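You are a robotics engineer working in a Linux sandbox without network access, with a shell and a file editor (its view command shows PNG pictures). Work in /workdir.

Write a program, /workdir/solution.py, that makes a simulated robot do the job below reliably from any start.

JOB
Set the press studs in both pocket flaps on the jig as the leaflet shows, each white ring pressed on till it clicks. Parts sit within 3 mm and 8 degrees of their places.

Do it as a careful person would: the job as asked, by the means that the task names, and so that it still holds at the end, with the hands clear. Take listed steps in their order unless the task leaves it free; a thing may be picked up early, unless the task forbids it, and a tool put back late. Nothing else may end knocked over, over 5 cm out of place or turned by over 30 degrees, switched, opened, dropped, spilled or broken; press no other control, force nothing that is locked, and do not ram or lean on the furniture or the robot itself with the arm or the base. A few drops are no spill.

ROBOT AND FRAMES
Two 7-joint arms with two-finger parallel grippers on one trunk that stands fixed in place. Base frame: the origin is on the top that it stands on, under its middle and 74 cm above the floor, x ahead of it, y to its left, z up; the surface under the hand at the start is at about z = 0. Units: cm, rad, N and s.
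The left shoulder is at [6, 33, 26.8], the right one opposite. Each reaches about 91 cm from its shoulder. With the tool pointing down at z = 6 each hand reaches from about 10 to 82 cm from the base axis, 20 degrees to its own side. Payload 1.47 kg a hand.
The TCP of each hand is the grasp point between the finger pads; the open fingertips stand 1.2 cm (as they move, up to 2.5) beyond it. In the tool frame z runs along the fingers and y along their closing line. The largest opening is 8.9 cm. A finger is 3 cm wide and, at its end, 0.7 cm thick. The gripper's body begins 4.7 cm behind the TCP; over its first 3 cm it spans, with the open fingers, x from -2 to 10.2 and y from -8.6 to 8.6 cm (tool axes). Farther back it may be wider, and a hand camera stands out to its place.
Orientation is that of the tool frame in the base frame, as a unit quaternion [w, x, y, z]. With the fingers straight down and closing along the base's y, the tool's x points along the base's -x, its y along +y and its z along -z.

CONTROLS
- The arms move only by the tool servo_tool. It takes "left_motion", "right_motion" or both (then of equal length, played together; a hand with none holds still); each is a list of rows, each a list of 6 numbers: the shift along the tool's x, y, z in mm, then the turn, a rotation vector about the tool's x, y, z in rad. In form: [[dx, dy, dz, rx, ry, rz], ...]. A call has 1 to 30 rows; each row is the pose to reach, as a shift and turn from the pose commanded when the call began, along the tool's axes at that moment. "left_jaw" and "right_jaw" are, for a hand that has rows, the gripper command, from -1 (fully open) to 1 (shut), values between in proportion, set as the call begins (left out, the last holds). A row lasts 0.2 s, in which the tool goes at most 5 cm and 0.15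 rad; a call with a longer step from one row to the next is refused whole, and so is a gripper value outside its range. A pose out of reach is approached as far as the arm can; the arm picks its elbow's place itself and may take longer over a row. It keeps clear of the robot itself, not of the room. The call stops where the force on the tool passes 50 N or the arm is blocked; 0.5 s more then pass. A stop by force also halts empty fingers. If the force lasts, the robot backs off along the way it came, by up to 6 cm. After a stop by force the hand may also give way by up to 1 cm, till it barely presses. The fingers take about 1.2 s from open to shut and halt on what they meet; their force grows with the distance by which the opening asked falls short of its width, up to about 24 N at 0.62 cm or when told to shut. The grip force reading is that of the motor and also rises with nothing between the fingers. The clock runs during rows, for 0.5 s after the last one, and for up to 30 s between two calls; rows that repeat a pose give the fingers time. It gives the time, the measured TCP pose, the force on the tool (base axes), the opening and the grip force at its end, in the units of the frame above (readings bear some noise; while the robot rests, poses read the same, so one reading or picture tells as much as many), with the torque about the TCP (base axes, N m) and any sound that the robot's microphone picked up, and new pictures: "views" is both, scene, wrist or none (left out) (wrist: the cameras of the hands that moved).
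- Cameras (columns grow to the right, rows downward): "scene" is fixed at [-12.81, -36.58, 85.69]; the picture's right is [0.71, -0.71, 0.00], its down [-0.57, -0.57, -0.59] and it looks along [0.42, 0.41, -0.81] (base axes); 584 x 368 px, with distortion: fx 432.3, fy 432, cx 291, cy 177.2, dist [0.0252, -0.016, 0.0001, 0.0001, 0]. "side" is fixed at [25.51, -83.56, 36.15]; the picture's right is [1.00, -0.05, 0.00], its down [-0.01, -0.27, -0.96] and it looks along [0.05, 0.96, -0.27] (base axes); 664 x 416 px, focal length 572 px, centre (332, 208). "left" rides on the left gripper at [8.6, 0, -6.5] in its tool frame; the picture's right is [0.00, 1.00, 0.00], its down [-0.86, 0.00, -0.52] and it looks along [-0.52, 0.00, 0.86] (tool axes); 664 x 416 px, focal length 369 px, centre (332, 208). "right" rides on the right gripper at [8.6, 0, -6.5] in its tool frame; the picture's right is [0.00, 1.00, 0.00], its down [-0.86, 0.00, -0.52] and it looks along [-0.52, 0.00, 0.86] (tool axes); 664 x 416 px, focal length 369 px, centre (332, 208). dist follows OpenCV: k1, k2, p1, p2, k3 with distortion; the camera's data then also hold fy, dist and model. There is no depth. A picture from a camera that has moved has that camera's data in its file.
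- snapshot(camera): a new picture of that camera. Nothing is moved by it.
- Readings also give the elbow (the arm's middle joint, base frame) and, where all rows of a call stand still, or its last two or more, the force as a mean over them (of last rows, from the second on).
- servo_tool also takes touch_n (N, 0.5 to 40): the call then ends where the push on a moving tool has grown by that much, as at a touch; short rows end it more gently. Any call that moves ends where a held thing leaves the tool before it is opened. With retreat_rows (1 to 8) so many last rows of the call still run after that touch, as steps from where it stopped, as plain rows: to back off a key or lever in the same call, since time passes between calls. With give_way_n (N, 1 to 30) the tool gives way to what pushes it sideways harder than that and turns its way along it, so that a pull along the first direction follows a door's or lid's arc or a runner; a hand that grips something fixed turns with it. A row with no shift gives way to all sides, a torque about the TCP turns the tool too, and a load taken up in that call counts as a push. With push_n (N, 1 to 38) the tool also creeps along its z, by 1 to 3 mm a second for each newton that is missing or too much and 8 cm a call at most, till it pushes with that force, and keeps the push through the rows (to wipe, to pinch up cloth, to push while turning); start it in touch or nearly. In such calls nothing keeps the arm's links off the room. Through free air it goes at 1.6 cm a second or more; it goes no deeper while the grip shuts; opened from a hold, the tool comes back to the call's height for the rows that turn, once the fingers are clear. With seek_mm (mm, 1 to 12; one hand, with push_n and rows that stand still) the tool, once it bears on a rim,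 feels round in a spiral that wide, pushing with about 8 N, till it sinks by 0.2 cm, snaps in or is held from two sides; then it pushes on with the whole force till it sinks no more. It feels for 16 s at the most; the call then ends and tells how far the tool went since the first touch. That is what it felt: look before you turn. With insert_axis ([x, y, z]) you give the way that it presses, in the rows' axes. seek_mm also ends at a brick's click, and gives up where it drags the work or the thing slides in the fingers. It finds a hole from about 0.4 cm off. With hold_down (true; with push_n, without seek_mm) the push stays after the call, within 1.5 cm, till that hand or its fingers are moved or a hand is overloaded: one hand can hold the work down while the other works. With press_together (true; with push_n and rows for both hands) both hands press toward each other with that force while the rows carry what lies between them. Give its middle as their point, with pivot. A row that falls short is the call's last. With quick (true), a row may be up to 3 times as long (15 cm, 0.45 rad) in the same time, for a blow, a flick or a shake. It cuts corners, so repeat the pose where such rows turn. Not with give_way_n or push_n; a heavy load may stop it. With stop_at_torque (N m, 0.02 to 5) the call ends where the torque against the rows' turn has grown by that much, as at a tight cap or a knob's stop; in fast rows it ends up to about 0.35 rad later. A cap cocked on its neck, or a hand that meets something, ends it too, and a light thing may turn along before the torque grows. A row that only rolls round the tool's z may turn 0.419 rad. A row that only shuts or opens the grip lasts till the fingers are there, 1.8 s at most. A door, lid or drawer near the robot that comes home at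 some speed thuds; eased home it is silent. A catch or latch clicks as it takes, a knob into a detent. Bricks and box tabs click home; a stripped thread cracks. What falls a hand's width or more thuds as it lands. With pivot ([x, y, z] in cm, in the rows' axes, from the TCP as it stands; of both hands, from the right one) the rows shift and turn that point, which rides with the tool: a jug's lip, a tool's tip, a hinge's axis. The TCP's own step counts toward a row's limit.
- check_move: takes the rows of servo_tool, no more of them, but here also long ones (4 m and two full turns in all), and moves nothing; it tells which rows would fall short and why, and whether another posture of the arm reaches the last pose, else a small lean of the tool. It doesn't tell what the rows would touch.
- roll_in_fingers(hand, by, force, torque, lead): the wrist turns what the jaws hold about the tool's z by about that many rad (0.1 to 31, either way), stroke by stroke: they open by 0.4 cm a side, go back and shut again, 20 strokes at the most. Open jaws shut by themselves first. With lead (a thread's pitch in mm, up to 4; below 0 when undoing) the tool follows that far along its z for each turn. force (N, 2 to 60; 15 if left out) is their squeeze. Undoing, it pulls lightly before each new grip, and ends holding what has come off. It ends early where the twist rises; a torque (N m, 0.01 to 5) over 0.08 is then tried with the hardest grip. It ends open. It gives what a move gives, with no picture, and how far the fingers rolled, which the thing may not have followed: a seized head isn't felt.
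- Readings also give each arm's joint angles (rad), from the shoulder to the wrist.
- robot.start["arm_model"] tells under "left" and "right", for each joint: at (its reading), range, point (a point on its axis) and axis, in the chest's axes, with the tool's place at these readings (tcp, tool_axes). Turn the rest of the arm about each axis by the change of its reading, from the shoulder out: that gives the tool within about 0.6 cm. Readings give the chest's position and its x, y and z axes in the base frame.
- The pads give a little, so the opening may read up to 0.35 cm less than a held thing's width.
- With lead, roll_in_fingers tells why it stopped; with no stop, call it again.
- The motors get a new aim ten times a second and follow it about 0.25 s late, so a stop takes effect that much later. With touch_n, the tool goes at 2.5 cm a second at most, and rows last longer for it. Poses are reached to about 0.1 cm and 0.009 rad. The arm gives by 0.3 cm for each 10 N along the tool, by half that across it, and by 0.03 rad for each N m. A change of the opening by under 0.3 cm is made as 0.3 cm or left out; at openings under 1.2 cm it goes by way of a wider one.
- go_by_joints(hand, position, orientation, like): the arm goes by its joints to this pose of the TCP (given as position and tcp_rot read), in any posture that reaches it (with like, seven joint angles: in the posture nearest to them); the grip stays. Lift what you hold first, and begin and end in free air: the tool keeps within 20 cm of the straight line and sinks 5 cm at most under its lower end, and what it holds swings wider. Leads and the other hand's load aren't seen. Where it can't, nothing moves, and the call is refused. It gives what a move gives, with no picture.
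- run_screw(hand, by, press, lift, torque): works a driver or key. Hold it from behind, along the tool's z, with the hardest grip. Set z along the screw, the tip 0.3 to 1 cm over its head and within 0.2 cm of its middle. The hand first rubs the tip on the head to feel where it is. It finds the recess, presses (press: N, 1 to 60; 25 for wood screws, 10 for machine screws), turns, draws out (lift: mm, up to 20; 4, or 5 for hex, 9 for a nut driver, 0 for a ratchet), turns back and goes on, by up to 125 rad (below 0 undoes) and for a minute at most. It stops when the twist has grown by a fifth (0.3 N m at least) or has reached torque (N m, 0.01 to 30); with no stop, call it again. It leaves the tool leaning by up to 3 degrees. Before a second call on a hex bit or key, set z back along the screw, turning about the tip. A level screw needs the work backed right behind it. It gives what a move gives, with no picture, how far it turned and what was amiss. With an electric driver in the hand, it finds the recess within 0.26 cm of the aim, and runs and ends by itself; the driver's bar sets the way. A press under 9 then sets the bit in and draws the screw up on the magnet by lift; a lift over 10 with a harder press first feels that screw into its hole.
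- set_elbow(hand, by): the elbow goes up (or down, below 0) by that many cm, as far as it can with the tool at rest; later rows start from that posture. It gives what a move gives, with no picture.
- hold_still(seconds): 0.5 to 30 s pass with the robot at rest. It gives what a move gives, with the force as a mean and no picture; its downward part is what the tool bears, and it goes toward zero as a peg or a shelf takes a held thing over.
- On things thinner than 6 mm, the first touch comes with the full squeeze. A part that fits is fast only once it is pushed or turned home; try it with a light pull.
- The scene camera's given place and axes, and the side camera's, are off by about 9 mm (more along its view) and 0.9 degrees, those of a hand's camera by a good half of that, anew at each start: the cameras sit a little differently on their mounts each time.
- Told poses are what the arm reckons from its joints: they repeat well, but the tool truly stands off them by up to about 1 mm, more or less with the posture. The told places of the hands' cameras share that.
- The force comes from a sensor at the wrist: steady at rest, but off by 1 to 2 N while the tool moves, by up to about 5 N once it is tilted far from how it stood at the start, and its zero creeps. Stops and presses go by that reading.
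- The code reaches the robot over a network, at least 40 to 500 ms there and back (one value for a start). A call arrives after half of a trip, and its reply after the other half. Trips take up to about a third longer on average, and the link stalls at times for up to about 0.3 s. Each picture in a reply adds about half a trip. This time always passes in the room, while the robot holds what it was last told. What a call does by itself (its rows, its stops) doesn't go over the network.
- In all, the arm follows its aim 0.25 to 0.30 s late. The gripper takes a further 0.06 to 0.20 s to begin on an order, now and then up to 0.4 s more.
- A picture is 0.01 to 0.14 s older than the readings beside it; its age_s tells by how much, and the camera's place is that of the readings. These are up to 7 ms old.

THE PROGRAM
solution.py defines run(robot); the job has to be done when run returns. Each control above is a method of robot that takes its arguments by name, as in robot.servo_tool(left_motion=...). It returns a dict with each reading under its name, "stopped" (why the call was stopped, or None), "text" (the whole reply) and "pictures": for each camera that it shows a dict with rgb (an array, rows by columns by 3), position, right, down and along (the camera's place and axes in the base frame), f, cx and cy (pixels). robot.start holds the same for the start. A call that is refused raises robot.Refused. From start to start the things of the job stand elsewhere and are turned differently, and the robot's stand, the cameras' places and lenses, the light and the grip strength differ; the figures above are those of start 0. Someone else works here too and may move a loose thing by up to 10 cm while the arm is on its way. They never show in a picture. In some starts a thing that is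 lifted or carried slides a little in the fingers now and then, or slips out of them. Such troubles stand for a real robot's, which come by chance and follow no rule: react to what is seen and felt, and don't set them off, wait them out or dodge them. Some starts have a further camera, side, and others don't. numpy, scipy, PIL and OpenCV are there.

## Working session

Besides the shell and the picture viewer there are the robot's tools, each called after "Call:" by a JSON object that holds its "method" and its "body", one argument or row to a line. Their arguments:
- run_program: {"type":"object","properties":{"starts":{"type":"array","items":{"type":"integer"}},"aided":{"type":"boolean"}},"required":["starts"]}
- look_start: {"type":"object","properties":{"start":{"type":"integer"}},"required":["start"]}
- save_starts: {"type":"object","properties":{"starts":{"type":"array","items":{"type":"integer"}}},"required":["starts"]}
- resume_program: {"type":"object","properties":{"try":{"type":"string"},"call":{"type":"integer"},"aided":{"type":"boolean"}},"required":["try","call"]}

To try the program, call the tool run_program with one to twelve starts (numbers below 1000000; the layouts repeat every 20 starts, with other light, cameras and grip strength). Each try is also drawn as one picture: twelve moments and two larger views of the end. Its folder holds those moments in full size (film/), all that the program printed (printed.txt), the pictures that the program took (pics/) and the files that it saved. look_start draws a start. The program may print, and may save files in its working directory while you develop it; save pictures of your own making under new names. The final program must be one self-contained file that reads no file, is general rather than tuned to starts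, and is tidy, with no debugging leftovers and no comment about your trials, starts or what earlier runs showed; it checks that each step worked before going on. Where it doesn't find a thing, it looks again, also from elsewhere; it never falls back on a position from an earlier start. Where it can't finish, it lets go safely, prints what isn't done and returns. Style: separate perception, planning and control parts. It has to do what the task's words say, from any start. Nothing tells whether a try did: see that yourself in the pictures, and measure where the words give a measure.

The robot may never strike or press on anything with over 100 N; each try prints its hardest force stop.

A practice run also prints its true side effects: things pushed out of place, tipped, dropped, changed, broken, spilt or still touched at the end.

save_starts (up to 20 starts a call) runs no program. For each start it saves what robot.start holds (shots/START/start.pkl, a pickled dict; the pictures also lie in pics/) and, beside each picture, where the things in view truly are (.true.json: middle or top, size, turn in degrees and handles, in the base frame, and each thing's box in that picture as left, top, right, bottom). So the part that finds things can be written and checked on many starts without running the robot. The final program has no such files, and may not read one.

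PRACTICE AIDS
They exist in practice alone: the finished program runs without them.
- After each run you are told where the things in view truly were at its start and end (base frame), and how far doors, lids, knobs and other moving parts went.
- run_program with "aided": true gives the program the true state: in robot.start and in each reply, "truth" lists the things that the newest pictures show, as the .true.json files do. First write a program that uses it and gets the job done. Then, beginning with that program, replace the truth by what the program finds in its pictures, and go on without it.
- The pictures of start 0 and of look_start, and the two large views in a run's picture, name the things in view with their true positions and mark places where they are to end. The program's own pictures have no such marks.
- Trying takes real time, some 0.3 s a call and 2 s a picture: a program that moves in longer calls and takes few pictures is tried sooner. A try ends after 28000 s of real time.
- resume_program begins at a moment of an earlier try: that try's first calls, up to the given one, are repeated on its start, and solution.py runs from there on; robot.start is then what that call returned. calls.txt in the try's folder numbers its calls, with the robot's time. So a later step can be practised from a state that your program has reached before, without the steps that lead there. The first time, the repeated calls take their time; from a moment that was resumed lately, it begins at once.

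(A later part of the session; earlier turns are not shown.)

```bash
            yield from sorted(things, key=lambda thing: (sides_for(thing.position)[0] != self.arm.side,
                                                         distance(thing.position, self.jig[:3, 3])))

    def look_closely(self, rough):
        """Measures a spotted thing from two directions, and tries further ones where it doesn't show."""
        arm, kind, place = self.arm, rough.kind, rough.position
        taken, views, spots = [], [], []
        while len(taken) < 4 and len(taken) - len(views) < 2:
            tools = plan_looks(self.site(), arm.side, arm.aim, place, LOOK_HEIGHT[kind], LOOK_OPENING[kind], taken)
            tool = next((tool for tool in tools if arm.reaches(tool)), None)
            if tool is None:
                break
            self.travel(tool, LOOK_OPENING[kind])
            taken.append(arm.look())
            spot = nearest(SPOTTERS[kind](taken[-1], place[2]), place, 6 if kind == 'flap' else 2.5)
            if spot is not None:
                views.append(taken[-1])
                spots.append(spot)
                thing = measure(spots[-2:], views[-2:]) if len(views) > 1 else None
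                if thing is not None:
                    return thing
        return None

    def fetch(self, kind):
        """Ends with a thing of that kind upright in the hand."""
        for _ in range(6):
            rough = next(self.search(kind), None)
            if rough is None:
                break
            while rough is not None:
                thing, rough = self.take(rough), None
                if thing is not None and is_upright(thing):
                    return
                if thing is not None:
                    rough = self.put_down()
        raise Setback(f'no {kind} could be taken')

    def take(self, rough):
        """Picks a spotted thing up with whichever arm can; returns it as it lay, or None if it wasn't there."""
        for side in sides_for(rough.position):
            self.use(side)
            thing = self.look_closely(rough)
            if thing is None:
                return None
            for grasp in plan_grasps(self.site(without=thing), side, self.arm.aim, thing)[:25]:
                if self.arm.reaches(at_least(grasp.tool, self.above(thing)), grasp.tool):
                    return thing if self.pick(thing, grasp) else None
        raise Setback(f'there is no room to take a {rough.kind}')

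    @staticmethod
    def above(thing):
        return max(CARRY_HEIGHT, thing.position[2] + 7)

    def pick(self, thing, grasp):
        """Takes a last look, then grips and lifts. Tells whether the thing was still there."""
        arm = self.arm
        self.travel(at_least(grasp.tool, self.above(thing)), grasp.opening)
        level = level_pose(thing.position)
        again = refind(thing.kind, thing.pose, [arm.look()], (0.1, 0.1, 0.03, 0, 0, 0))
        if again.support < 0.5:
            return False
        tool = shifted(grasp.tool, (again.position - thing.position) * [1, 1, 0])
        if arm.feel(tool, 5.0, 0.4) and arm.pose[2, 3] > tool[2, 3] + 0.2:
            raise Setback(f'the fingers met something beside the {thing.kind}')
        arm.set_fingers(grasp.squeeze)
        grip = np.linalg.solve(arm.pose, again.pose)
        if thing.kind != 'flap' and is_upright(thing):
            grip = tool_pose(grip[:3, 3], 0)
        grip[1, 3] = 0
        self.held, self.grasp = Body(thing.kind, grip), grasp
        self.loose = [other for other in self.loose if distance(other.position, thing.position) > 1.5]
        self.check_hold()
        arm.rise(self.above(thing))
        self.check_hold()
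        return True

    def holding(self):
        return self.held is not None and -0.17 < self.arm.opening - self.grasp.width < 0.3

    def check_hold(self):
        if not self.holding():
            raise Setback(f'the {self.held.kind} is not in the fingers')

    def let_go(self):
        self.arm.set_fingers(self.grasp.width + 0.9)
        self.held = None
        self.arm.rise(CARRY_HEIGHT)

    def put_down(self):
        """Sets the held thing on a free place, a flap on free rails; returns it as it should lie there."""
        arm, kind, grip = self.arm, self.held.kind, self.held.pose
        if kind == 'flap':
            homes = [self.jig @ make_pose((x, y, 2.42)) for x, y in FLAP_RAILS]
            others = [thing for thing in self.loose if thing.kind == 'flap']
            tools = [tool_for(home, grip) for home in homes if nearest(others, home[:3, 3], 10) is None]
        else:
            tools = plan_set_downs(self.site(), arm.side, arm.aim, kind, grip, self.grasp.width + 0.9)
        for tool in tools[:25]:
            if arm.reaches(at_least(tool, CARRY_HEIGHT), tool):
                self.travel(at_least(tool, CARRY_HEIGHT))
                arm.move(shifted(tool, (0, 0, 1)))
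                arm.feel(tool, TOUCH)
                self.let_go()
                place = apply(tool, grip[:3, 3])
                place[2] = Site(self.jig).height(place)[0] + UNDERSIDE[kind]
                return Body(kind, level_pose(place))
        raise Setback(f'there is no place to put the {kind} down')

    def free_hand(self):
        if self.holding():
            self.put_down()
        elif self.held is not None:
            self.let_go()

    # --- Putting things in their slots ---

    def carry_over(self, slot, yaw):
        """Brings the held thing over its slot and measures how it now sits in the fingers; returns that view."""
        arm, seat = self.arm, self.seat(slot)
        tool = tool_pose(seat[:3, 3], yaw) @ make_pose(-self.held.pose[:3, 3])
        self.travel(at_least(tool, CARRY_HEIGHT))
        self.check_hold()
        view = arm.look()
        thing = refind(slot.kind, view.tool @ self.held.pose, [view], HELD_SLACK[slot.kind], 12)
        if thing.support < 0.4:
            raise Setback(f'the {slot.kind} is not seen in the fingers as it was taken')
        self.held.pose = np.linalg.solve(view.tool, thing.pose)
        return view

    def lower_to(self, tool, start, beyond):
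        """Lowers from so far above that pose till a touch; returns how high above the pose the tool ends."""
        self.arm.move(shifted(tool, (0, 0, start)))
        self.arm.feel(shifted(tool, (0, 0, -beyond)), TOUCH)
        return self.arm.pose[2, 3] - tool[2, 3]

    def level_tool(self, position):
        """The tool, turned as it is, with the held thing at that position."""
        return tool_pose(position, yaw_of(self.arm.aim)) @ make_pose(-self.held.pose[:3, 3])

    def seat_cap(self, slot):
        seat = self.seat(slot)[:3, 3]
        self.carry_over(slot, easy_yaw(self.arm.side, seat, yaw_of(self.jig)))
        self.lower_to(self.level_tool(seat), 0.8, 0.4)
        self.let_go()

    def lay_flap(self, slot):
        seat = self.seat(slot)
        self.carry_over(slot, yaw_of(tool_for(seat, self.held.pose)))
        self.lower_to(tool_for(seat, self.held.pose), 1.6, 0.1)
        self.let_go()

    def set_ring(self, slot):
        arm, seat = self.arm, self.seat(slot)[:3, 3]
        yaw = easy_yaw(arm.side, seat, yaw_of(arm.aim))
        for _ in range(3):
            view = self.carry_over(slot, yaw)
            prong = self.prong(slot, [view], [Body('ring', view.tool @ self.held.pose)])
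            if prong is None:
                raise Setback('the prong is not seen under the ring')
            tool = self.level_tool((*prong.position[:2], seat[2]))
            if self.lower_to(tool, 1.4, 0.2) < 0.6:
                slot.done = arm.press(20) or arm.press(30)
                arm.feel(shifted(arm.pose, (0, 0, 0.1)), 40)
                self.let_go()
                return
        raise Setback('the ring does not go over the prong')

    def press_with_fingertips(self, slot):
        arm, top = self.arm, self.seat(slot)[:3, 3] + [0, 0, RING_HALF]
        tool = pinch(top, easy_yaw(arm.side, top, yaw_of(arm.aim)), 0, 0, 0, 0)
        self.travel(at_least(tool, CARRY_HEIGHT), 0)
        self.lower_to(tool, 1.2, 0.3)
        slot.done = arm.press(25) or arm.press(36)
        arm.rise(CARRY_HEIGHT)
        if not slot.done:
            raise Setback(f'{slot.name} did not click')


def run(robot):
    job = Job(robot)
    try:
        job.do()
    finally:
        job.withdraw()
    missing = [slot.name for slot in job.slots if not slot.done]
    print('Not done: ' + ', '.join(missing) if missing else 'All four press studs are set.')
E
cat > dev/dbg.py <<'E'


# ---- development tracing ----
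import pickle as _pk, traceback as _tb
np.set_printoptions(precision=2, suppress=True, linewidth=200)
_LOG, _TR, _ST = [], [], dict(depth=0, calls=0, clock=0, truth=None, tag='', job=None)
def _t(*a): _TR.append('%3d %5.0f ' % (_ST['calls'], _ST['clock']) + ' ' * _ST['depth'] + ' '.join(map(str, a)))
def _f(x):
    if isinstance(x, Body): return '<%s %s yaw %.0f tilt %.1f sup %.2f>' % (x.kind, x.position, np.degrees(yaw_of(x.pose)), np.degrees(tilt_of(x.pose)), x.support)
    if isinstance(x, Slot): return x.name
    if isinstance(x, Grasp): return '<grasp %s open %.1f cost %.1f>' % (_f(x.tool), x.opening, x.cost)
    if isinstance(x, View): return 'v%d' % x.index
    if isinstance(x, np.ndarray) and x.shape == (4, 4): return '%s y%.0f l%.0f' % (x[:3, 3], np.degrees(yaw_of(x)), np.degrees(lean_of(x)) if x[2, 2] < 0.5 else 0)
    if isinstance(x, (list, tuple)): return '[' + ' '.join(_f(e) for e in x[:6]) + ']'
    if isinstance(x, float): return '%.2f' % x
    return str(x)
def _trace(owner, name, quiet=False):
    fn = owner[name] if isinstance(owner, dict) else getattr(owner, name)
    def w(*a, **k):
        args = ' '.join(_f(x) for x in a if not isinstance(x, (Job, Arm)))
        if not quiet: _t(name, args); _ST['depth'] += 1; old = _ST['tag']; _ST['tag'] = name
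        try:
            r = fn(*a, **k)
        except Exception as e:
            _t('!!', name, repr(e)); raise
        finally:
            if not quiet: _ST['depth'] -= 1; _ST['tag'] = old
        if quiet: _t(name, args, '->', _f(r))
        elif r is not None: _t(' ->', _f(r))
        if name == 'inspect_jig': _t(' state', ''.join(s.kind[0] if s.done else '-' for s in a[0].slots), 'jig', _f(a[0].jig), 'mount', (a[0].arm.mount * [1, 1, 1, 100, 100, 100]))
        if name in ('carry_over', 'pick') and a[0].held is not None: _t(' grip', a[0].held.position, 'axis', a[0].held.pose[:3, 2])
        return r
    if isinstance(owner, dict): owner[name] = w
    else: setattr(owner, name, w)
for _n in 'work_on withdraw use find_jig inspect_jig look_closely fetch take pick put_down carry_over lower_to press_with_fingertips let_go'.split(): _trace(Job, _n)
_trace(Job, 'spot_loose', True)
_fit0 = fit
def refind(kind, pose, views, slack, reach=6, covers=(), _r=refind):
    b = _r(kind, pose, views, slack, reach, covers)
    if b.support > 0.25 or _ST['tag'] != 'inspect_jig': _t('refind', _f(views), _f(b), 'step', pose_step(pose, b.pose))
    _LOG[views[-1].index].setdefault('bodies', []).append((b.kind, b.pose, b.support))
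    return b
def fit(bodies, views, reaches, covers=(), mount=None):
    _fit0(bodies, views, reaches, covers, mount)
    if bodies[0].kind == 'jig' and len(views) > 1: _t('fit', _f(views), _f(bodies))
def _look(self, _l=Arm.look):
    v = _l(self); v.index = len(_LOG); r = _ST['snap']
    _LOG.append(dict(picture=dict(r['pictures'][self.side]), tool=v.tool, opening=self.opening, side=self.side, truth=r.get('truth'), tag=_ST['tag'], mount=self.mount, call=_ST['calls']))
    if r.get('truth') and _ST['tag'] in ('carry_over', 'pick'):
        T = [t for t in r['truth'] if t['name'].split()[-1] in ('cap', 'ring', 'flap') and distance(t['centre'], v.tool[:3, 3]) < 2.5]
        _t('truth', [(t['name'].split()[-1], t['centre'], t['tilt']) for t in T])
    return v
Arm.look = _look
class _Proxy:
    def __init__(s, r): s._r = r; s.start = r.start; s.Refused = r.Refused
    def __getattr__(s, n):
        fn = getattr(s._r, n)
        def w(**k):
            _ST['calls'] += 1
            try: r = fn(**k)
            except s._r.Refused as e:
                _t('REFUSED', n, str(e)[:200]); raise
            if n == 'snapshot': _ST['snap'] = r
            elif n == 'check_move':
                if 'every row' not in r['text']: _t('check:', r['text'][:150].replace('\n', ' '))
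            else:
                _ST['clock'] = r['clock']; h = k.get('hand') or ('left' if 'left_motion' in k else 'right')
                if r['stopped'] or r.get('heard') or 'push_n' in k or n != 'servo_tool' or len(k[h + '_motion']) == 1:
                    _t(n, h, r[h + '_position'], 'F', r[h + '_contact_force'], 'w', r[h + '_opening'], r[h + '_grasp_force'], 'el', r[h + '_elbow'], str(r['stopped'])[:110], r.get('heard') or '')
            return r
        return w
_run0 = run
def run(robot):
    try: _run0(_Proxy(robot))
    except Exception: _t(_tb.format_exc()); raise
    finally:
        open('trace.txt', 'w').write('\n'.join(_TR) + '\n'); _pk.dump(dict(views=_LOG), open('log.pkl', 'wb'))
E
cat > dev/build.sh <<'E'
#!/bin/bash
cd /workdir; cat src/[a-f]_*.py > solution.py
[ "$1" != final ] && cat dev/dbg.py >> solution.py
python3 -B -c "import solution" && wc -l solution.py
E
chmod +x dev/build.sh; dev/build.sh; sed -i "s/('a_head','b_model','c_perception')/('a_head','b_model','c_perception','d_planning')/" dev/lib.py
```

```text
1334 solution.py
```

Call:
{"method": "run_program", "body": {
  "starts": [2],
  "aided": true
}}

```text
start 2: the program ran to its end; ended at 540 s after 342 calls; force stops 0; side effects: none; picture: runs/008_start2/film.png
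truly, at the start (base frame, cm): sewn pocket flap middle [42.2, 19.5, 2.4], turned -87.0 degrees; sewn pocket flap middle [42.2, -18.5, 2.4], turned -93.0 degrees; stud cap middle [18.5, -0.7, 0.7], turned -18.0 degrees; stud cap middle [28.6, 27.6, 1.6], turned -31.0 degrees; stud cap middle [49.3, 17.0, 1.6], turned 178.0 degrees; stud cap middle [49.3, 10.3, 1.6], turned 168.0 degrees; stud ring middle [25.7, -15.0, 1.9], turned -90.0 degrees; stud ring middle [25.7, -21.0, 1.9], turned -90.0 degrees; stud ring middle [31.7, -15.0, 1.9], turned -90.0 degrees; stud ring middle [31.7, -21.0, 1.9], turned -90.0 degrees; press stud leaflet middle [63.5, 1.5, 13.3], turned -90.0 degrees; press stud board middle [36.2, 0.5, 1.2], turned -90.0 degrees; stud jig middle [31.2, 0.5, 2.5], turned -90.0 degrees
truly, at the end (base frame, cm): sewn pocket flap middle [35.6, 0.6, 3.8], turned -90.0 degrees; sewn pocket flap middle [27.2, 0.5, 3.8], turned -90.0 degrees; stud cap middle [26.0, 3.7, 4.0], turned 133.0 degrees; stud cap middle [26.0, -2.8, 4.0], turned 11.0 degrees; stud cap middle [34.4, -2.7, 4.0], turned -129.0 degrees; stud cap middle [34.4, 3.7, 4.0], turned -134.0 degrees; stud ring middle [25.7, -15.0, 1.9], turned -90.0 degrees; stud ring middle [25.7, -21.0, 1.9], turned -90.0 degrees; stud ring middle [31.7, -15.0, 1.9], turned -90.0 degrees; stud ring middle [31.7, -21.0, 1.9], turned -90.0 degrees; stud jig middle [31.2, 0.5, 2.5], turned -90.0 degrees; press stud board middle [36.2, 0.5, 1.2], turned -90.0 degrees; press stud leaflet middle [63.5, 1.5, 13.3], turned -90.0 degrees
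Trying again: the jig was not found
Trying again: the jig was not found
Trying again: the jig was not found
Trying again: the jig was not found
Trying again: the jig was not found
Trying again: the jig was not found
Trying again: the jig was not found
Trying again: the jig was not found
Not done: the near flap, the far left ring, the far right ring, the near left ring, the near right ring
```

```bash
cd /workdir && wc -l src/*.py dev/*.py && cat dev/build.sh && cat src/a_head.py src/b_model.py
```

```text
    90 src/a_head.py
    79 src/b_model.py
   294 src/c_perception.py
   282 src/d_planning.py
   115 src/e_control.py
   397 src/f_job.py
    43 dev/ba1.py
    51 dev/ba2.py
    42 dev/base.py
    91 dev/collect.py
     8 dev/crop.py
    77 dev/dbg.py
    34 dev/ex1.py
    56 dev/ex2.py
    60 dev/ex3.py
    42 dev/ex4.py
    61 dev/geo.py
    18 dev/lib.py
    17 dev/ortho.py
    12 dev/sh.py
    20 dev/sheet.py
    19 dev/t_jig.py
    13 dev/t_meas.py
    20 dev/t_spot.py
    22 dev/t_stat.py
  1963 total
#!/bin/bash
cd /workdir; cat src/[a-f]_*.py > solution.py
[ "$1" != final ] && cat dev/dbg.py >> solution.py
python3 -B -c "import solution" && wc -l solution.py
"""Sets the press studs in both pocket flaps: caps into the dies, flaps over the prongs, rings pressed on.

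Lengths are in cm, angles in rad, forces in N. A pose is a 4 x 4 matrix in the base frame.
"""
import cv2
import numpy as np
from scipy.ndimage import gaussian_filter1d, map_coordinates
from scipy.spatial.transform import Rotation


# ======================================================================================================
# Geometry
# ======================================================================================================

def wrap(angle):
    return (angle + np.pi) % (2 * np.pi) - np.pi


def make_pose(position=(0, 0, 0), turn=(0, 0, 0)):
    pose = np.eye(4)
    pose[:3, :3] = Rotation.from_rotvec(turn).as_matrix()
    pose[:3, 3] = position
    return pose


def level_pose(position, yaw=0.0):
    return make_pose(position, (0, 0, yaw))


def pose_step(origin, pose):
    """Shift and rotation vector that lead from origin to pose, in origin's axes."""
    step = np.linalg.solve(origin, pose)
    return np.r_[step[:3, 3], Rotation.from_matrix(step[:3, :3]).as_rotvec()]


def stepped(pose, step):
    return pose @ make_pose(step[:3], step[3:])


def apply(pose, points):
    return np.asarray(points, float) @ pose[:3, :3].T + pose[:3, 3]


def yaw_of(pose):
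    """Turn about the vertical, read from the y axis so that a lean about that axis does not change it."""
    return np.arctan2(-pose[0, 1], pose[1, 1])


def tilt_of(pose):
    return np.arccos(np.clip(pose[2, 2], -1, 1))


def distance(a, b):
    """Distance seen from above."""
    return np.hypot(a[0] - b[0], a[1] - b[1])


def tool_pose(position, yaw, lean=0.0, bank=0.0):
    """Fingers down. At yaw 0 they close along y, the camera toward the robot; lean raises the camera's side."""
    return level_pose(position, yaw) @ make_pose(turn=(bank, 0, 0)) @ make_pose(turn=(0, np.pi + lean, 0))


def lean_of(tool):
    return np.arctan2(tool[2, 0], -tool[2, 2])


def bank_of(tool):
    return np.arcsin(tool[2, 1])


def shifted(pose, shift):
    return make_pose(shift) @ pose


def at_least(pose, height):
    return shifted(pose, (0, 0, max(height - pose[2, 3], 0)))


def box(xs, ys, zs):
    return np.array([(x, y, z) for x in xs for y in ys for z in zs], float)


def circle(radius, z, centre=(0, 0), corners=36):
    angles = np.arange(corners) * 2 * np.pi / corners
    return np.c_[centre[0] + radius * np.cos(angles), centre[1] + radius * np.sin(angles), np.full(corners, z)]


def lathe(*profile):
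    return np.vstack([circle(radius, z) for radius, z in profile])


# ======================================================================================================
# The things, by their dimensions
# ======================================================================================================

FULL_OPENING = 8.89

# The jig's frame lies on the bench under the middle of its plate, x pointing from the dies to their stops.
BOARD_TOP, PLATE_TOP, DIE_TOP = 0.9, 2.3, 3.5
DIE_ROWS = (3.2, -5.2)
HOLE_SPAN = 3.2
DIES = [(x, y) for x in DIE_ROWS for y in (HOLE_SPAN, -HOLE_SPAN)]
FLAP_RAILS = [(11, 19), (11, -19)]

# A cap's frame lies in the middle of its head, z along the prong. A ring's lies in its middle, z toward the
# grooved face. A flap's lies in its middle, x toward the straight edge.
CAP_RADIUS, CAP_BOTTOM, CAP_FACE, CAP_TIP, PRONG_RADIUS = 0.99, -0.25, 0.08, 1.15, 0.24
RING_RADIUS, RING_HALF = 0.945, 0.39
FLAP_HALF_WIDTH, FLAP_HALF_LENGTH, FLAP_HALF, FLAP_HOLES = 2.935, 6.72, 0.12, -1.215
FLAP_CORNERS = [(x, side * y) for side in (1, -1)
                for x, y in ((FLAP_HALF_WIDTH, FLAP_HALF_LENGTH), (-0.165, FLAP_HALF_LENGTH), (-FLAP_HALF_WIDTH, 3.81))]

UNDERSIDE = {'cap': -CAP_BOTTOM, 'ring': RING_HALF, 'flap': FLAP_HALF}
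SEAT_HEIGHT = {'cap': 3.55, 'ring': 4.28, 'flap': 3.74}


class Outline:
    """Convex solids whose common outline shows as a step in a colour channel.

    Polarity is +1 where the channel is higher outside, -1 where it is higher inside, 0 where it may be either.
    """

    def __init__(self, solids, channel, polarity):
        self.solids, self.channel, self.polarity = solids, channel, polarity


def rest_solids(x, y):
    ys = np.sign(y) * np.array([3.0, 6.38])
    return [box((x + 2.79, x + 4.32), ys, (PLATE_TOP, 3.58)), box((x + 4.32, x + 4.78), ys, (PLATE_TOP, 4.1))]


def prong_solid(foot):
    return lathe((PRONG_RADIUS, foot), (PRONG_RADIUS, 0.85), (0.1, CAP_TIP))


SHAPES = {
    'jig': ([Outline(rest_solids(*die), 'light', 1) for die in DIES]
            + [Outline([circle(1.3, DIE_TOP, die)], 'light', 0) for die in DIES]),
    'cap': [Outline([lathe((0.3, CAP_BOTTOM), (0.7, -0.19), (CAP_RADIUS, -0.08), (CAP_RADIUS, CAP_FACE)),
                     prong_solid(CAP_FACE)], 'blue', -1)],
    'prong': [Outline([prong_solid(0.3)], 'blue', -1)],
    'ring': [Outline([lathe((RING_RADIUS, -RING_HALF), (RING_RADIUS, 0.31), (0.87, RING_HALF))], 'light', 0),
             Outline([circle(0.69, RING_HALF)], 'light', 1),
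             Outline([circle(0.40, 0.28)], 'light', -1),
             Outline([circle(0.275, 0.28)], 'light', 1)],
    'flap': ([Outline([np.array([(x, y, z) for x, y in FLAP_CORNERS for z in (-FLAP_HALF, FLAP_HALF)])], 'red', -1)]
             + [Outline([circle(0.27, 0, (FLAP_HOLES, y))], 'red', 1) for y in (HOLE_SPAN, -HOLE_SPAN)]),
}


def fingertip_reach(opening):
    """How far the fingertips stand beyond the TCP."""
    return np.interp(opening, [0, 0.8, 2, 3.1, 4.4, 5.8, 7.3, 8.9], [2.43, 2.49, 2.5, 2.45, 2.35, 2.13, 1.76, 1.23])


class Body:
    """A thing at a pose. Slack tells how far the pose may be off, along and about its own axes."""

    def __init__(self, kind, pose, slack=(0, 0, 0, 0, 0, 0), support=0.0):
        self.kind, self.pose, self.slack, self.support = kind, pose, np.array(slack, float), support

    @property
    def position(self):
        return self.pose[:3, 3]

    @property
    def solids(self):
        return [apply(self.pose, solid) for solid in SHAPES[self.kind][0].solids]
```

```bash
cd /workdir && cat src/c_perception.py
```

```text
# ======================================================================================================
# Perception
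# ======================================================================================================

MOUNT_SLACK = np.array([0.5, 0.5, 0.5, 0.01, 0.01, 0.01])
JIG_SLACK = (1, 1, 0, 0, 0, 0.1)
CLEAR_STEP = 0.03
LIKELY_TILTS = {'cap': np.radians([0, 38, 131]), 'ring': np.radians([0, 30])}


class View:
    """A hand camera's picture. Mount is that camera's correction, shared by all of its pictures."""

    def __init__(self, picture, mount, tool, opening):
        self.mount, self.tool = mount, tool
        axes = Rotation.from_matrix(np.transpose([picture['right'], picture['down'], picture['along']]))
        self.told = make_pose(picture['position'], axes.as_rotvec())
        self.focal, self.centre = picture['f'], np.array([picture['cx'], picture['cy']]) - 0.5
        rgb = picture['rgb'].astype(np.float32)
        red, green, blue = np.log(rgb + 8).transpose(2, 0, 1)
        light = rgb.mean(axis=2)
        self.clear = self._beside_fingers(light.shape, opening)
        colours = {'red': red - green, 'blue': blue - (red + green) / 2}
        self.channels = {name: image - np.median(image[self.clear > 0]) for name, image in colours.items()}
        self.channels['light'] = light / np.median(light[self.clear > 0])

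    def _beside_fingers(self, shape, opening):
        mask = np.ones(shape, np.uint8)
        tip = fingertip_reach(opening)
        for side in (-1, 1):
            inner = side * opening / 2
            for part in (box((-1.65, 1.65), (inner - side * 0.2, inner + side * 1.0), (-2, tip + 0.2)),
                         box((-1.8, 1.8), (inner, inner + side * 2.6), (-3, tip - 2.3))):
                cv2.fillConvexPoly(mask, cv2.convexHull(self.project(apply(self.tool, part)).astype(np.int32)), 0)
        mask[:4], mask[-4:], mask[:, :4], mask[:, -4:] = 0, 0, 0, 0
        return mask

    @property
    def camera(self):
        return stepped(self.told, self.mount)

    def project(self, points):
        camera = self.camera
        local = (points - camera[:3, 3]) @ camera[:3, :3]
        return self.centre + self.focal * local[..., :2] / np.maximum(local[..., 2:], 0.5)

    def at_height(self, pixels, z):
        """The points at that height which these pixels show."""
        camera = self.camera
        flat = (np.asarray(pixels, float) - self.centre) / self.focal
        rays = np.concatenate([flat, np.ones_like(flat[..., :1])], axis=-1) @ camera[:3, :3].T
        return camera[:3, 3] + rays * (z - camera[2, 3]) / np.minimum(rays[..., 2:], -0.05)

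    def sample(self, image, pixels):
        return map_coordinates(image, [pixels[..., 1], pixels[..., 0]], order=1, mode='nearest')

    def shows(self, pixels):
        return self.sample(self.clear.astype(np.float32), pixels) > 0.99


class TopView:
    """A view redrawn as seen from straight above, true to scale at one height."""

    def __init__(self, view, z, scale):
        rows, columns = view.clear.shape
        corners = view.at_height([(0, 0), (columns, 0), (0, rows), (columns, rows)], z)[:, :2]
        span = 1.3 * (view.camera[2, 3] - z)
        low = np.maximum(corners.min(axis=0), view.camera[:2, 3] - span)
        high = np.minimum(corners.max(axis=0), view.camera[:2, 3] + span)
        xs, ys = np.meshgrid(np.arange(low[0], high[0], 1 / scale), np.arange(low[1], high[1], 1 / scale))
        self.points = np.stack([xs, ys, np.full_like(xs, z)], axis=-1)
        pixels = view.project(self.points)
        blur = max(0.5 * view.focal / (view.camera[2, 3] - z) / scale, 0.3)
        light = view.sample(cv2.GaussianBlur(view.channels['light'], (0, 0), blur), pixels)
        self.shown = view.shows(pixels)
        self.light = np.where(self.shown, light, 1).astype(np.float32)

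    def match(self, template):
        """How well a template, centred on each point, correlates with the picture."""
        half = len(template) // 2
        padded = cv2.copyMakeBorder(self.light, half, half, half, half, cv2.BORDER_CONSTANT, value=1)
        return cv2.matchTemplate(padded, template.astype(np.float32), cv2.TM_CCOEFF_NORMED)


def spot_jig(view, flaps):
    """The jig's rough pose from the dark pattern of its rests and of the flaps on it (in its frame), or None."""
    scale, half = 4, 36
    top = TopView(view, 3.6, scale)
    patches = [(flap.solids[0], 0.3) for flap in flaps] + [(np.vstack(rest_solids(*die)), 0) for die in DIES]
    best_score, best_pose = 0.5, None
    for yaw in np.radians(np.arange(-45, 46, 3)):
        template = np.ones((2 * half + 1, 2 * half + 1), np.float32)
        for points, shade in patches:
            corners = apply(level_pose((0, 0, 0), yaw), points)[:, :2] * scale + half
            cv2.fillConvexPoly(template, cv2.convexHull(np.round(corners * 16).astype(np.int32)), shade, shift=4)
        _, score, _, (column, row) = cv2.minMaxLoc(top.match(cv2.GaussianBlur(template, (0, 0), 1)))
        if score > best_score:
            best_score, best_pose = score, level_pose(top.points[row, column] * [1, 1, 0], yaw)
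    if best_pose is None:
        return None
    rests = view.project(apply(best_pose, [rest_solids(*die)[0].mean(axis=0) for die in DIES]))
    return best_pose if view.shows(rests).all() and view.sample(view.channels['light'], rests).max() < 0.85 else None


def blobs(view, channel, level, z):
    """The rims of a colour's patches, as points at that height."""
    mask = (cv2.GaussianBlur(view.channels[channel], (0, 0), 1) > level) & (view.clear > 0)
    mask = cv2.morphologyEx(mask.astype(np.uint8), cv2.MORPH_CLOSE, np.ones((5, 5), np.uint8))
    contours = cv2.findContours(mask, cv2.RETR_EXTERNAL, cv2.CHAIN_APPROX_NONE)[0]
    return [view.at_height(contour[:, 0], z)[:, :2].astype(np.float32) for contour in contours if len(contour) >= 12]


def spot_caps(view, z):
    """Blue patches of a cap's size. The lower level catches a cap that glare has made pale."""
    caps = []
    for level, least_area in ((0.27, 0.6), (0.17, 1.5)):
        for rim in blobs(view, 'blue', level, z):
            moments = cv2.moments(rim)
            if least_area < moments['m00'] < 5.5 and np.ptp(rim, axis=0).max() < 3.6:
                middle = (moments['m10'] / moments['m00'], moments['m01'] / moments['m00'], z)
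                if nearest(caps, middle, 1.5) is None:
                    caps.append(Body('cap', level_pose(middle)))
    return caps


def spot_flaps(view, z):
    """Large red patches; their support is the share of a flap that they cover."""
    flaps = []
    for rim in blobs(view, 'red', 0.75, z):
        share = cv2.contourArea(rim) / 71
        if 0.2 < share < 1.4:
            middle, size, angle = cv2.minAreaRect(rim)
            yaw = np.radians(angle) + (np.pi / 2 if size[0] > size[1] else 0)
            flaps.append(Body('flap', level_pose((*middle, z), yaw), support=share))
    return flaps


def spot_rings(view, z):
    """Rings by their concentric bands; their support is the likeness."""
    scale, half = 12, 14
    top = TopView(view, z + RING_HALF, scale)
    radius = np.hypot(*np.mgrid[-half:half + 1, -half:half + 1]) / scale
    template = np.select([radius < 0.27, radius < 0.42, radius < 0.69, radius < 0.96], [0.1, 0.9, 0.65, 1.0], 0.45)
    score = top.match(cv2.GaussianBlur(template, (0, 0), 0.8)) * top.shown
    peaks = (score == cv2.dilate(score, np.ones((15, 15), np.uint8))) & (score > 0.55)
    return [Body('ring', level_pose(point - [0, 0, RING_HALF]), support=likeness)
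            for point, likeness in zip(top.points[peaks], score[peaks])]


SPOTTERS = {'cap': spot_caps, 'flap': spot_flaps, 'ring': spot_rings}


def nearest(bodies, place, within):
    bodies = [body for body in bodies if distance(body.position, place) < within]
    return min(bodies, key=lambda body: distance(body.position, place), default=None)


def inside(pixels, hull, margin):
    """Which pixels lie within a convex hull, as OpenCV orders it, grown by a margin."""
    edges = np.roll(hull, -1, axis=0) - hull
    normals = edges[:, ::-1] * [1, -1] / np.maximum(np.linalg.norm(edges, axis=1, keepdims=True), 1e-9)
    return (np.einsum('pek,ek->pe', pixels[:, None] - hull, normals) < margin).all(axis=1)


def hull_of(pixels):
    return cv2.convexHull(pixels.astype(np.float32), returnPoints=False)[:, 0]


def outline_points(view, pose, outline, covers):
    """Evenly spread points on the visible part of an outline: in the body's frame, as pixels, and their normals."""
    corners = [view.project(apply(pose, solid)) for solid in outline.solids]
    loops = [hull_of(pixels) for pixels in corners]
    hulls = [pixels[loop] for pixels, loop in zip(corners, loops)]
    parts = []
    for solid, loop, hull in zip(outline.solids, loops, hulls):
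        edges = np.roll(hull, -1, axis=0) - hull
        lengths = np.maximum(np.linalg.norm(edges, axis=1), 1e-9)
        ends = np.cumsum(lengths)
        along = np.arange(1, ends[-1], max(2.5, ends[-1] / 150))
        k = np.searchsorted(ends, along)
        share = 1 - (ends[k] - along) / lengths[k]
        points = solid[loop[k]] + share[:, None] * (solid[np.roll(loop, -1)[k]] - solid[loop[k]])
        pixels = view.project(apply(pose, points))
        normals = edges[k, ::-1] * [1, -1] / lengths[k, None]
        keep = view.shows(pixels) & ((lengths[k] < 12) | (np.minimum(share, 1 - share) * lengths[k] > 3))
        for other in [h for h in hulls if h is not hull] + covers:
            keep &= ~inside(pixels + normals, other, 1.0)
        parts.append((points[keep], pixels[keep], normals[keep]))
    return [np.concatenate(column) for column in zip(*parts)]


def find_steps(view, outline, pixels, normals, reach):
    """Along each normal, the offset and the strength of the clearest step within reach pixels."""
    offsets = np.arange(-reach - 1, reach + 1.01, 0.25)
    sideways = normals[:, None, None, ::-1] * [1, -1] * np.array([-1, 0, 1])[:, None]
    grid = pixels[:, None, None] + normals[:, None, None] * offsets[:, None, None] + sideways
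    profiles = view.sample(view.channels[outline.channel], grid).mean(axis=2)
    slopes = 4 * gaussian_filter1d(profiles, 2.5, axis=1, order=1, mode='nearest')
    slopes = slopes * outline.polarity if outline.polarity else np.abs(slopes)
    slopes *= view.shows(grid[:, :, 1])
    peak = np.argmax((slopes * (1 - 0.4 * (offsets / (reach + 1)) ** 2))[:, 4:-4], axis=1) + 4
    before, top, after = (slopes[np.arange(len(peak)), peak + shift] for shift in (-1, 0, 1))
    fine = np.clip(0.5 * (before - after) / np.minimum(before - 2 * top + after, -1e-9), -1, 1)
    return offsets[peak] + 0.25 * fine, top


def match_edges(view, body, covers, reach):
    """Pairs the body's outline with steps in the picture: points, where they are seen, normals, strengths."""
    hulls = [pixels[hull_of(pixels)] for pixels in map(view.project, covers)]
    parts = []
    for outline in SHAPES[body.kind]:
        if outline.polarity or reach <= 4:
            points, pixels, normals = outline_points(view, body.pose, outline, hulls)
            offsets, strengths = find_steps(view, outline, pixels, normals, reach)
            parts.append((points, pixels + offsets[:, None] * normals, normals, strengths))
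    return [np.concatenate(column) for column in zip(*parts)]


def fit(bodies, views, reaches, covers=(), mount=None):
    """Moves the bodies, and the mount if given, till their outlines lie on the edges in the views.

    Bodies come from the lowest to the highest: each may be hidden by the later ones and by the covers.
    Each body's support becomes the share of its visible outline that lies on an edge.
    """
    guesses = [body.pose for body in bodies]
    slack = np.concatenate([body.slack for body in bodies] + [MOUNT_SLACK * (mount is not None)])
    free = np.flatnonzero(slack)
    state = np.zeros(len(slack))
    if mount is not None:
        state[-6:] = mount

    def misses(state, matches):
        for k, (body, guess) in enumerate(zip(bodies, guesses)):
            body.pose = stepped(guess, state[6 * k:6 * k + 6])
        if mount is not None:
            mount[:] = state[-6:]
        return [((view.project(apply(body.pose, points)) - seen) * normals).sum(axis=1)
                for view, body, points, seen, normals, _ in matches]

    for reach in reaches:
        matches = []
        for k, body in enumerate(bodies):
            above = [solid for other in bodies[k + 1:] + list(covers) for solid in other.solids]
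            matches += [(view, body, *match_edges(view, body, above, reach)) for view in views]
        trust = np.clip(np.concatenate([match[-1] for match in matches]) / CLEAR_STEP - 0.5, 0, 1)
        for _ in range(3):
            miss = np.concatenate(misses(state, matches))
            nudges = 1e-3 * np.diag(slack)[free]
            slopes = np.array([np.concatenate(misses(state + nudge, matches)) - miss for nudge in nudges]) * 1e3
            weights = 0.25 * trust / (1 + (miss / max(0.6, reach / 3)) ** 2)
            pull = (slopes * weights) @ miss + state[free] / slack[free]
            state[free] -= slack[free] * np.linalg.solve((slopes * weights) @ slopes.T + np.eye(len(free)), pull)
        final = misses(state, matches)
    for body in bodies:
        hits = np.concatenate([(np.abs(miss) < 1) & (match[-1] > CLEAR_STEP)
                               for miss, match in zip(final, matches) if match[1] is body])
        body.support = hits.sum() / max(len(hits), 12)


def crossing(rays):
    """The point nearest to rays that are given as an origin and one more point."""
    matrix, total = np.zeros((3, 3)), np.zeros(3)
    for origin, point in rays:
        direction = (point - origin) / np.linalg.norm(point - origin)
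        across = np.eye(3) - np.outer(direction, direction)
        matrix, total = matrix + across, total + across @ origin
    return np.linalg.solve(matrix, total)


def measure(spots, views):
    """The pose of a loose thing that was spotted in each of the views; None if no pose explains them."""
    kind = spots[0].kind
    if kind == 'flap':
        pose = max(spots, key=lambda spot: spot.support).pose
        bodies = [Body(kind, pose @ level_pose((0, 0, 0), yaw), (1, 1, 1, 0.1, 0.1, 0.2)) for yaw in (0, np.pi)]
        reaches = (30, 20, 12, 7, 4, 2)
    else:
        middle = crossing([(view.camera[:3, 3], spot.position) for view, spot in zip(views, spots)])
        bodies = [Body(kind, level_pose(middle, yaw) @ make_pose(turn=(0, tilt, 0)), (0.5, 0.5, 0.5, 0.3, 0.3, 0))
                  for tilt in LIKELY_TILTS[kind] for yaw in np.arange(8 if tilt else 1) * np.pi / 4]
        reaches = (7, 4, 3, 2)
    for body in bodies:
        fit([body], views, reaches)
    best = max(bodies, key=lambda body: body.support)
    return best if best.support > 0.6 else None


def refind(kind, pose, views, slack, reach=6, covers=()):
    """The thing as it is seen at about that pose."""
    body = Body(kind, pose, slack)
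    fit([body], views, (reach, (reach + 2) // 2, 3, 2), covers)
    return body
```

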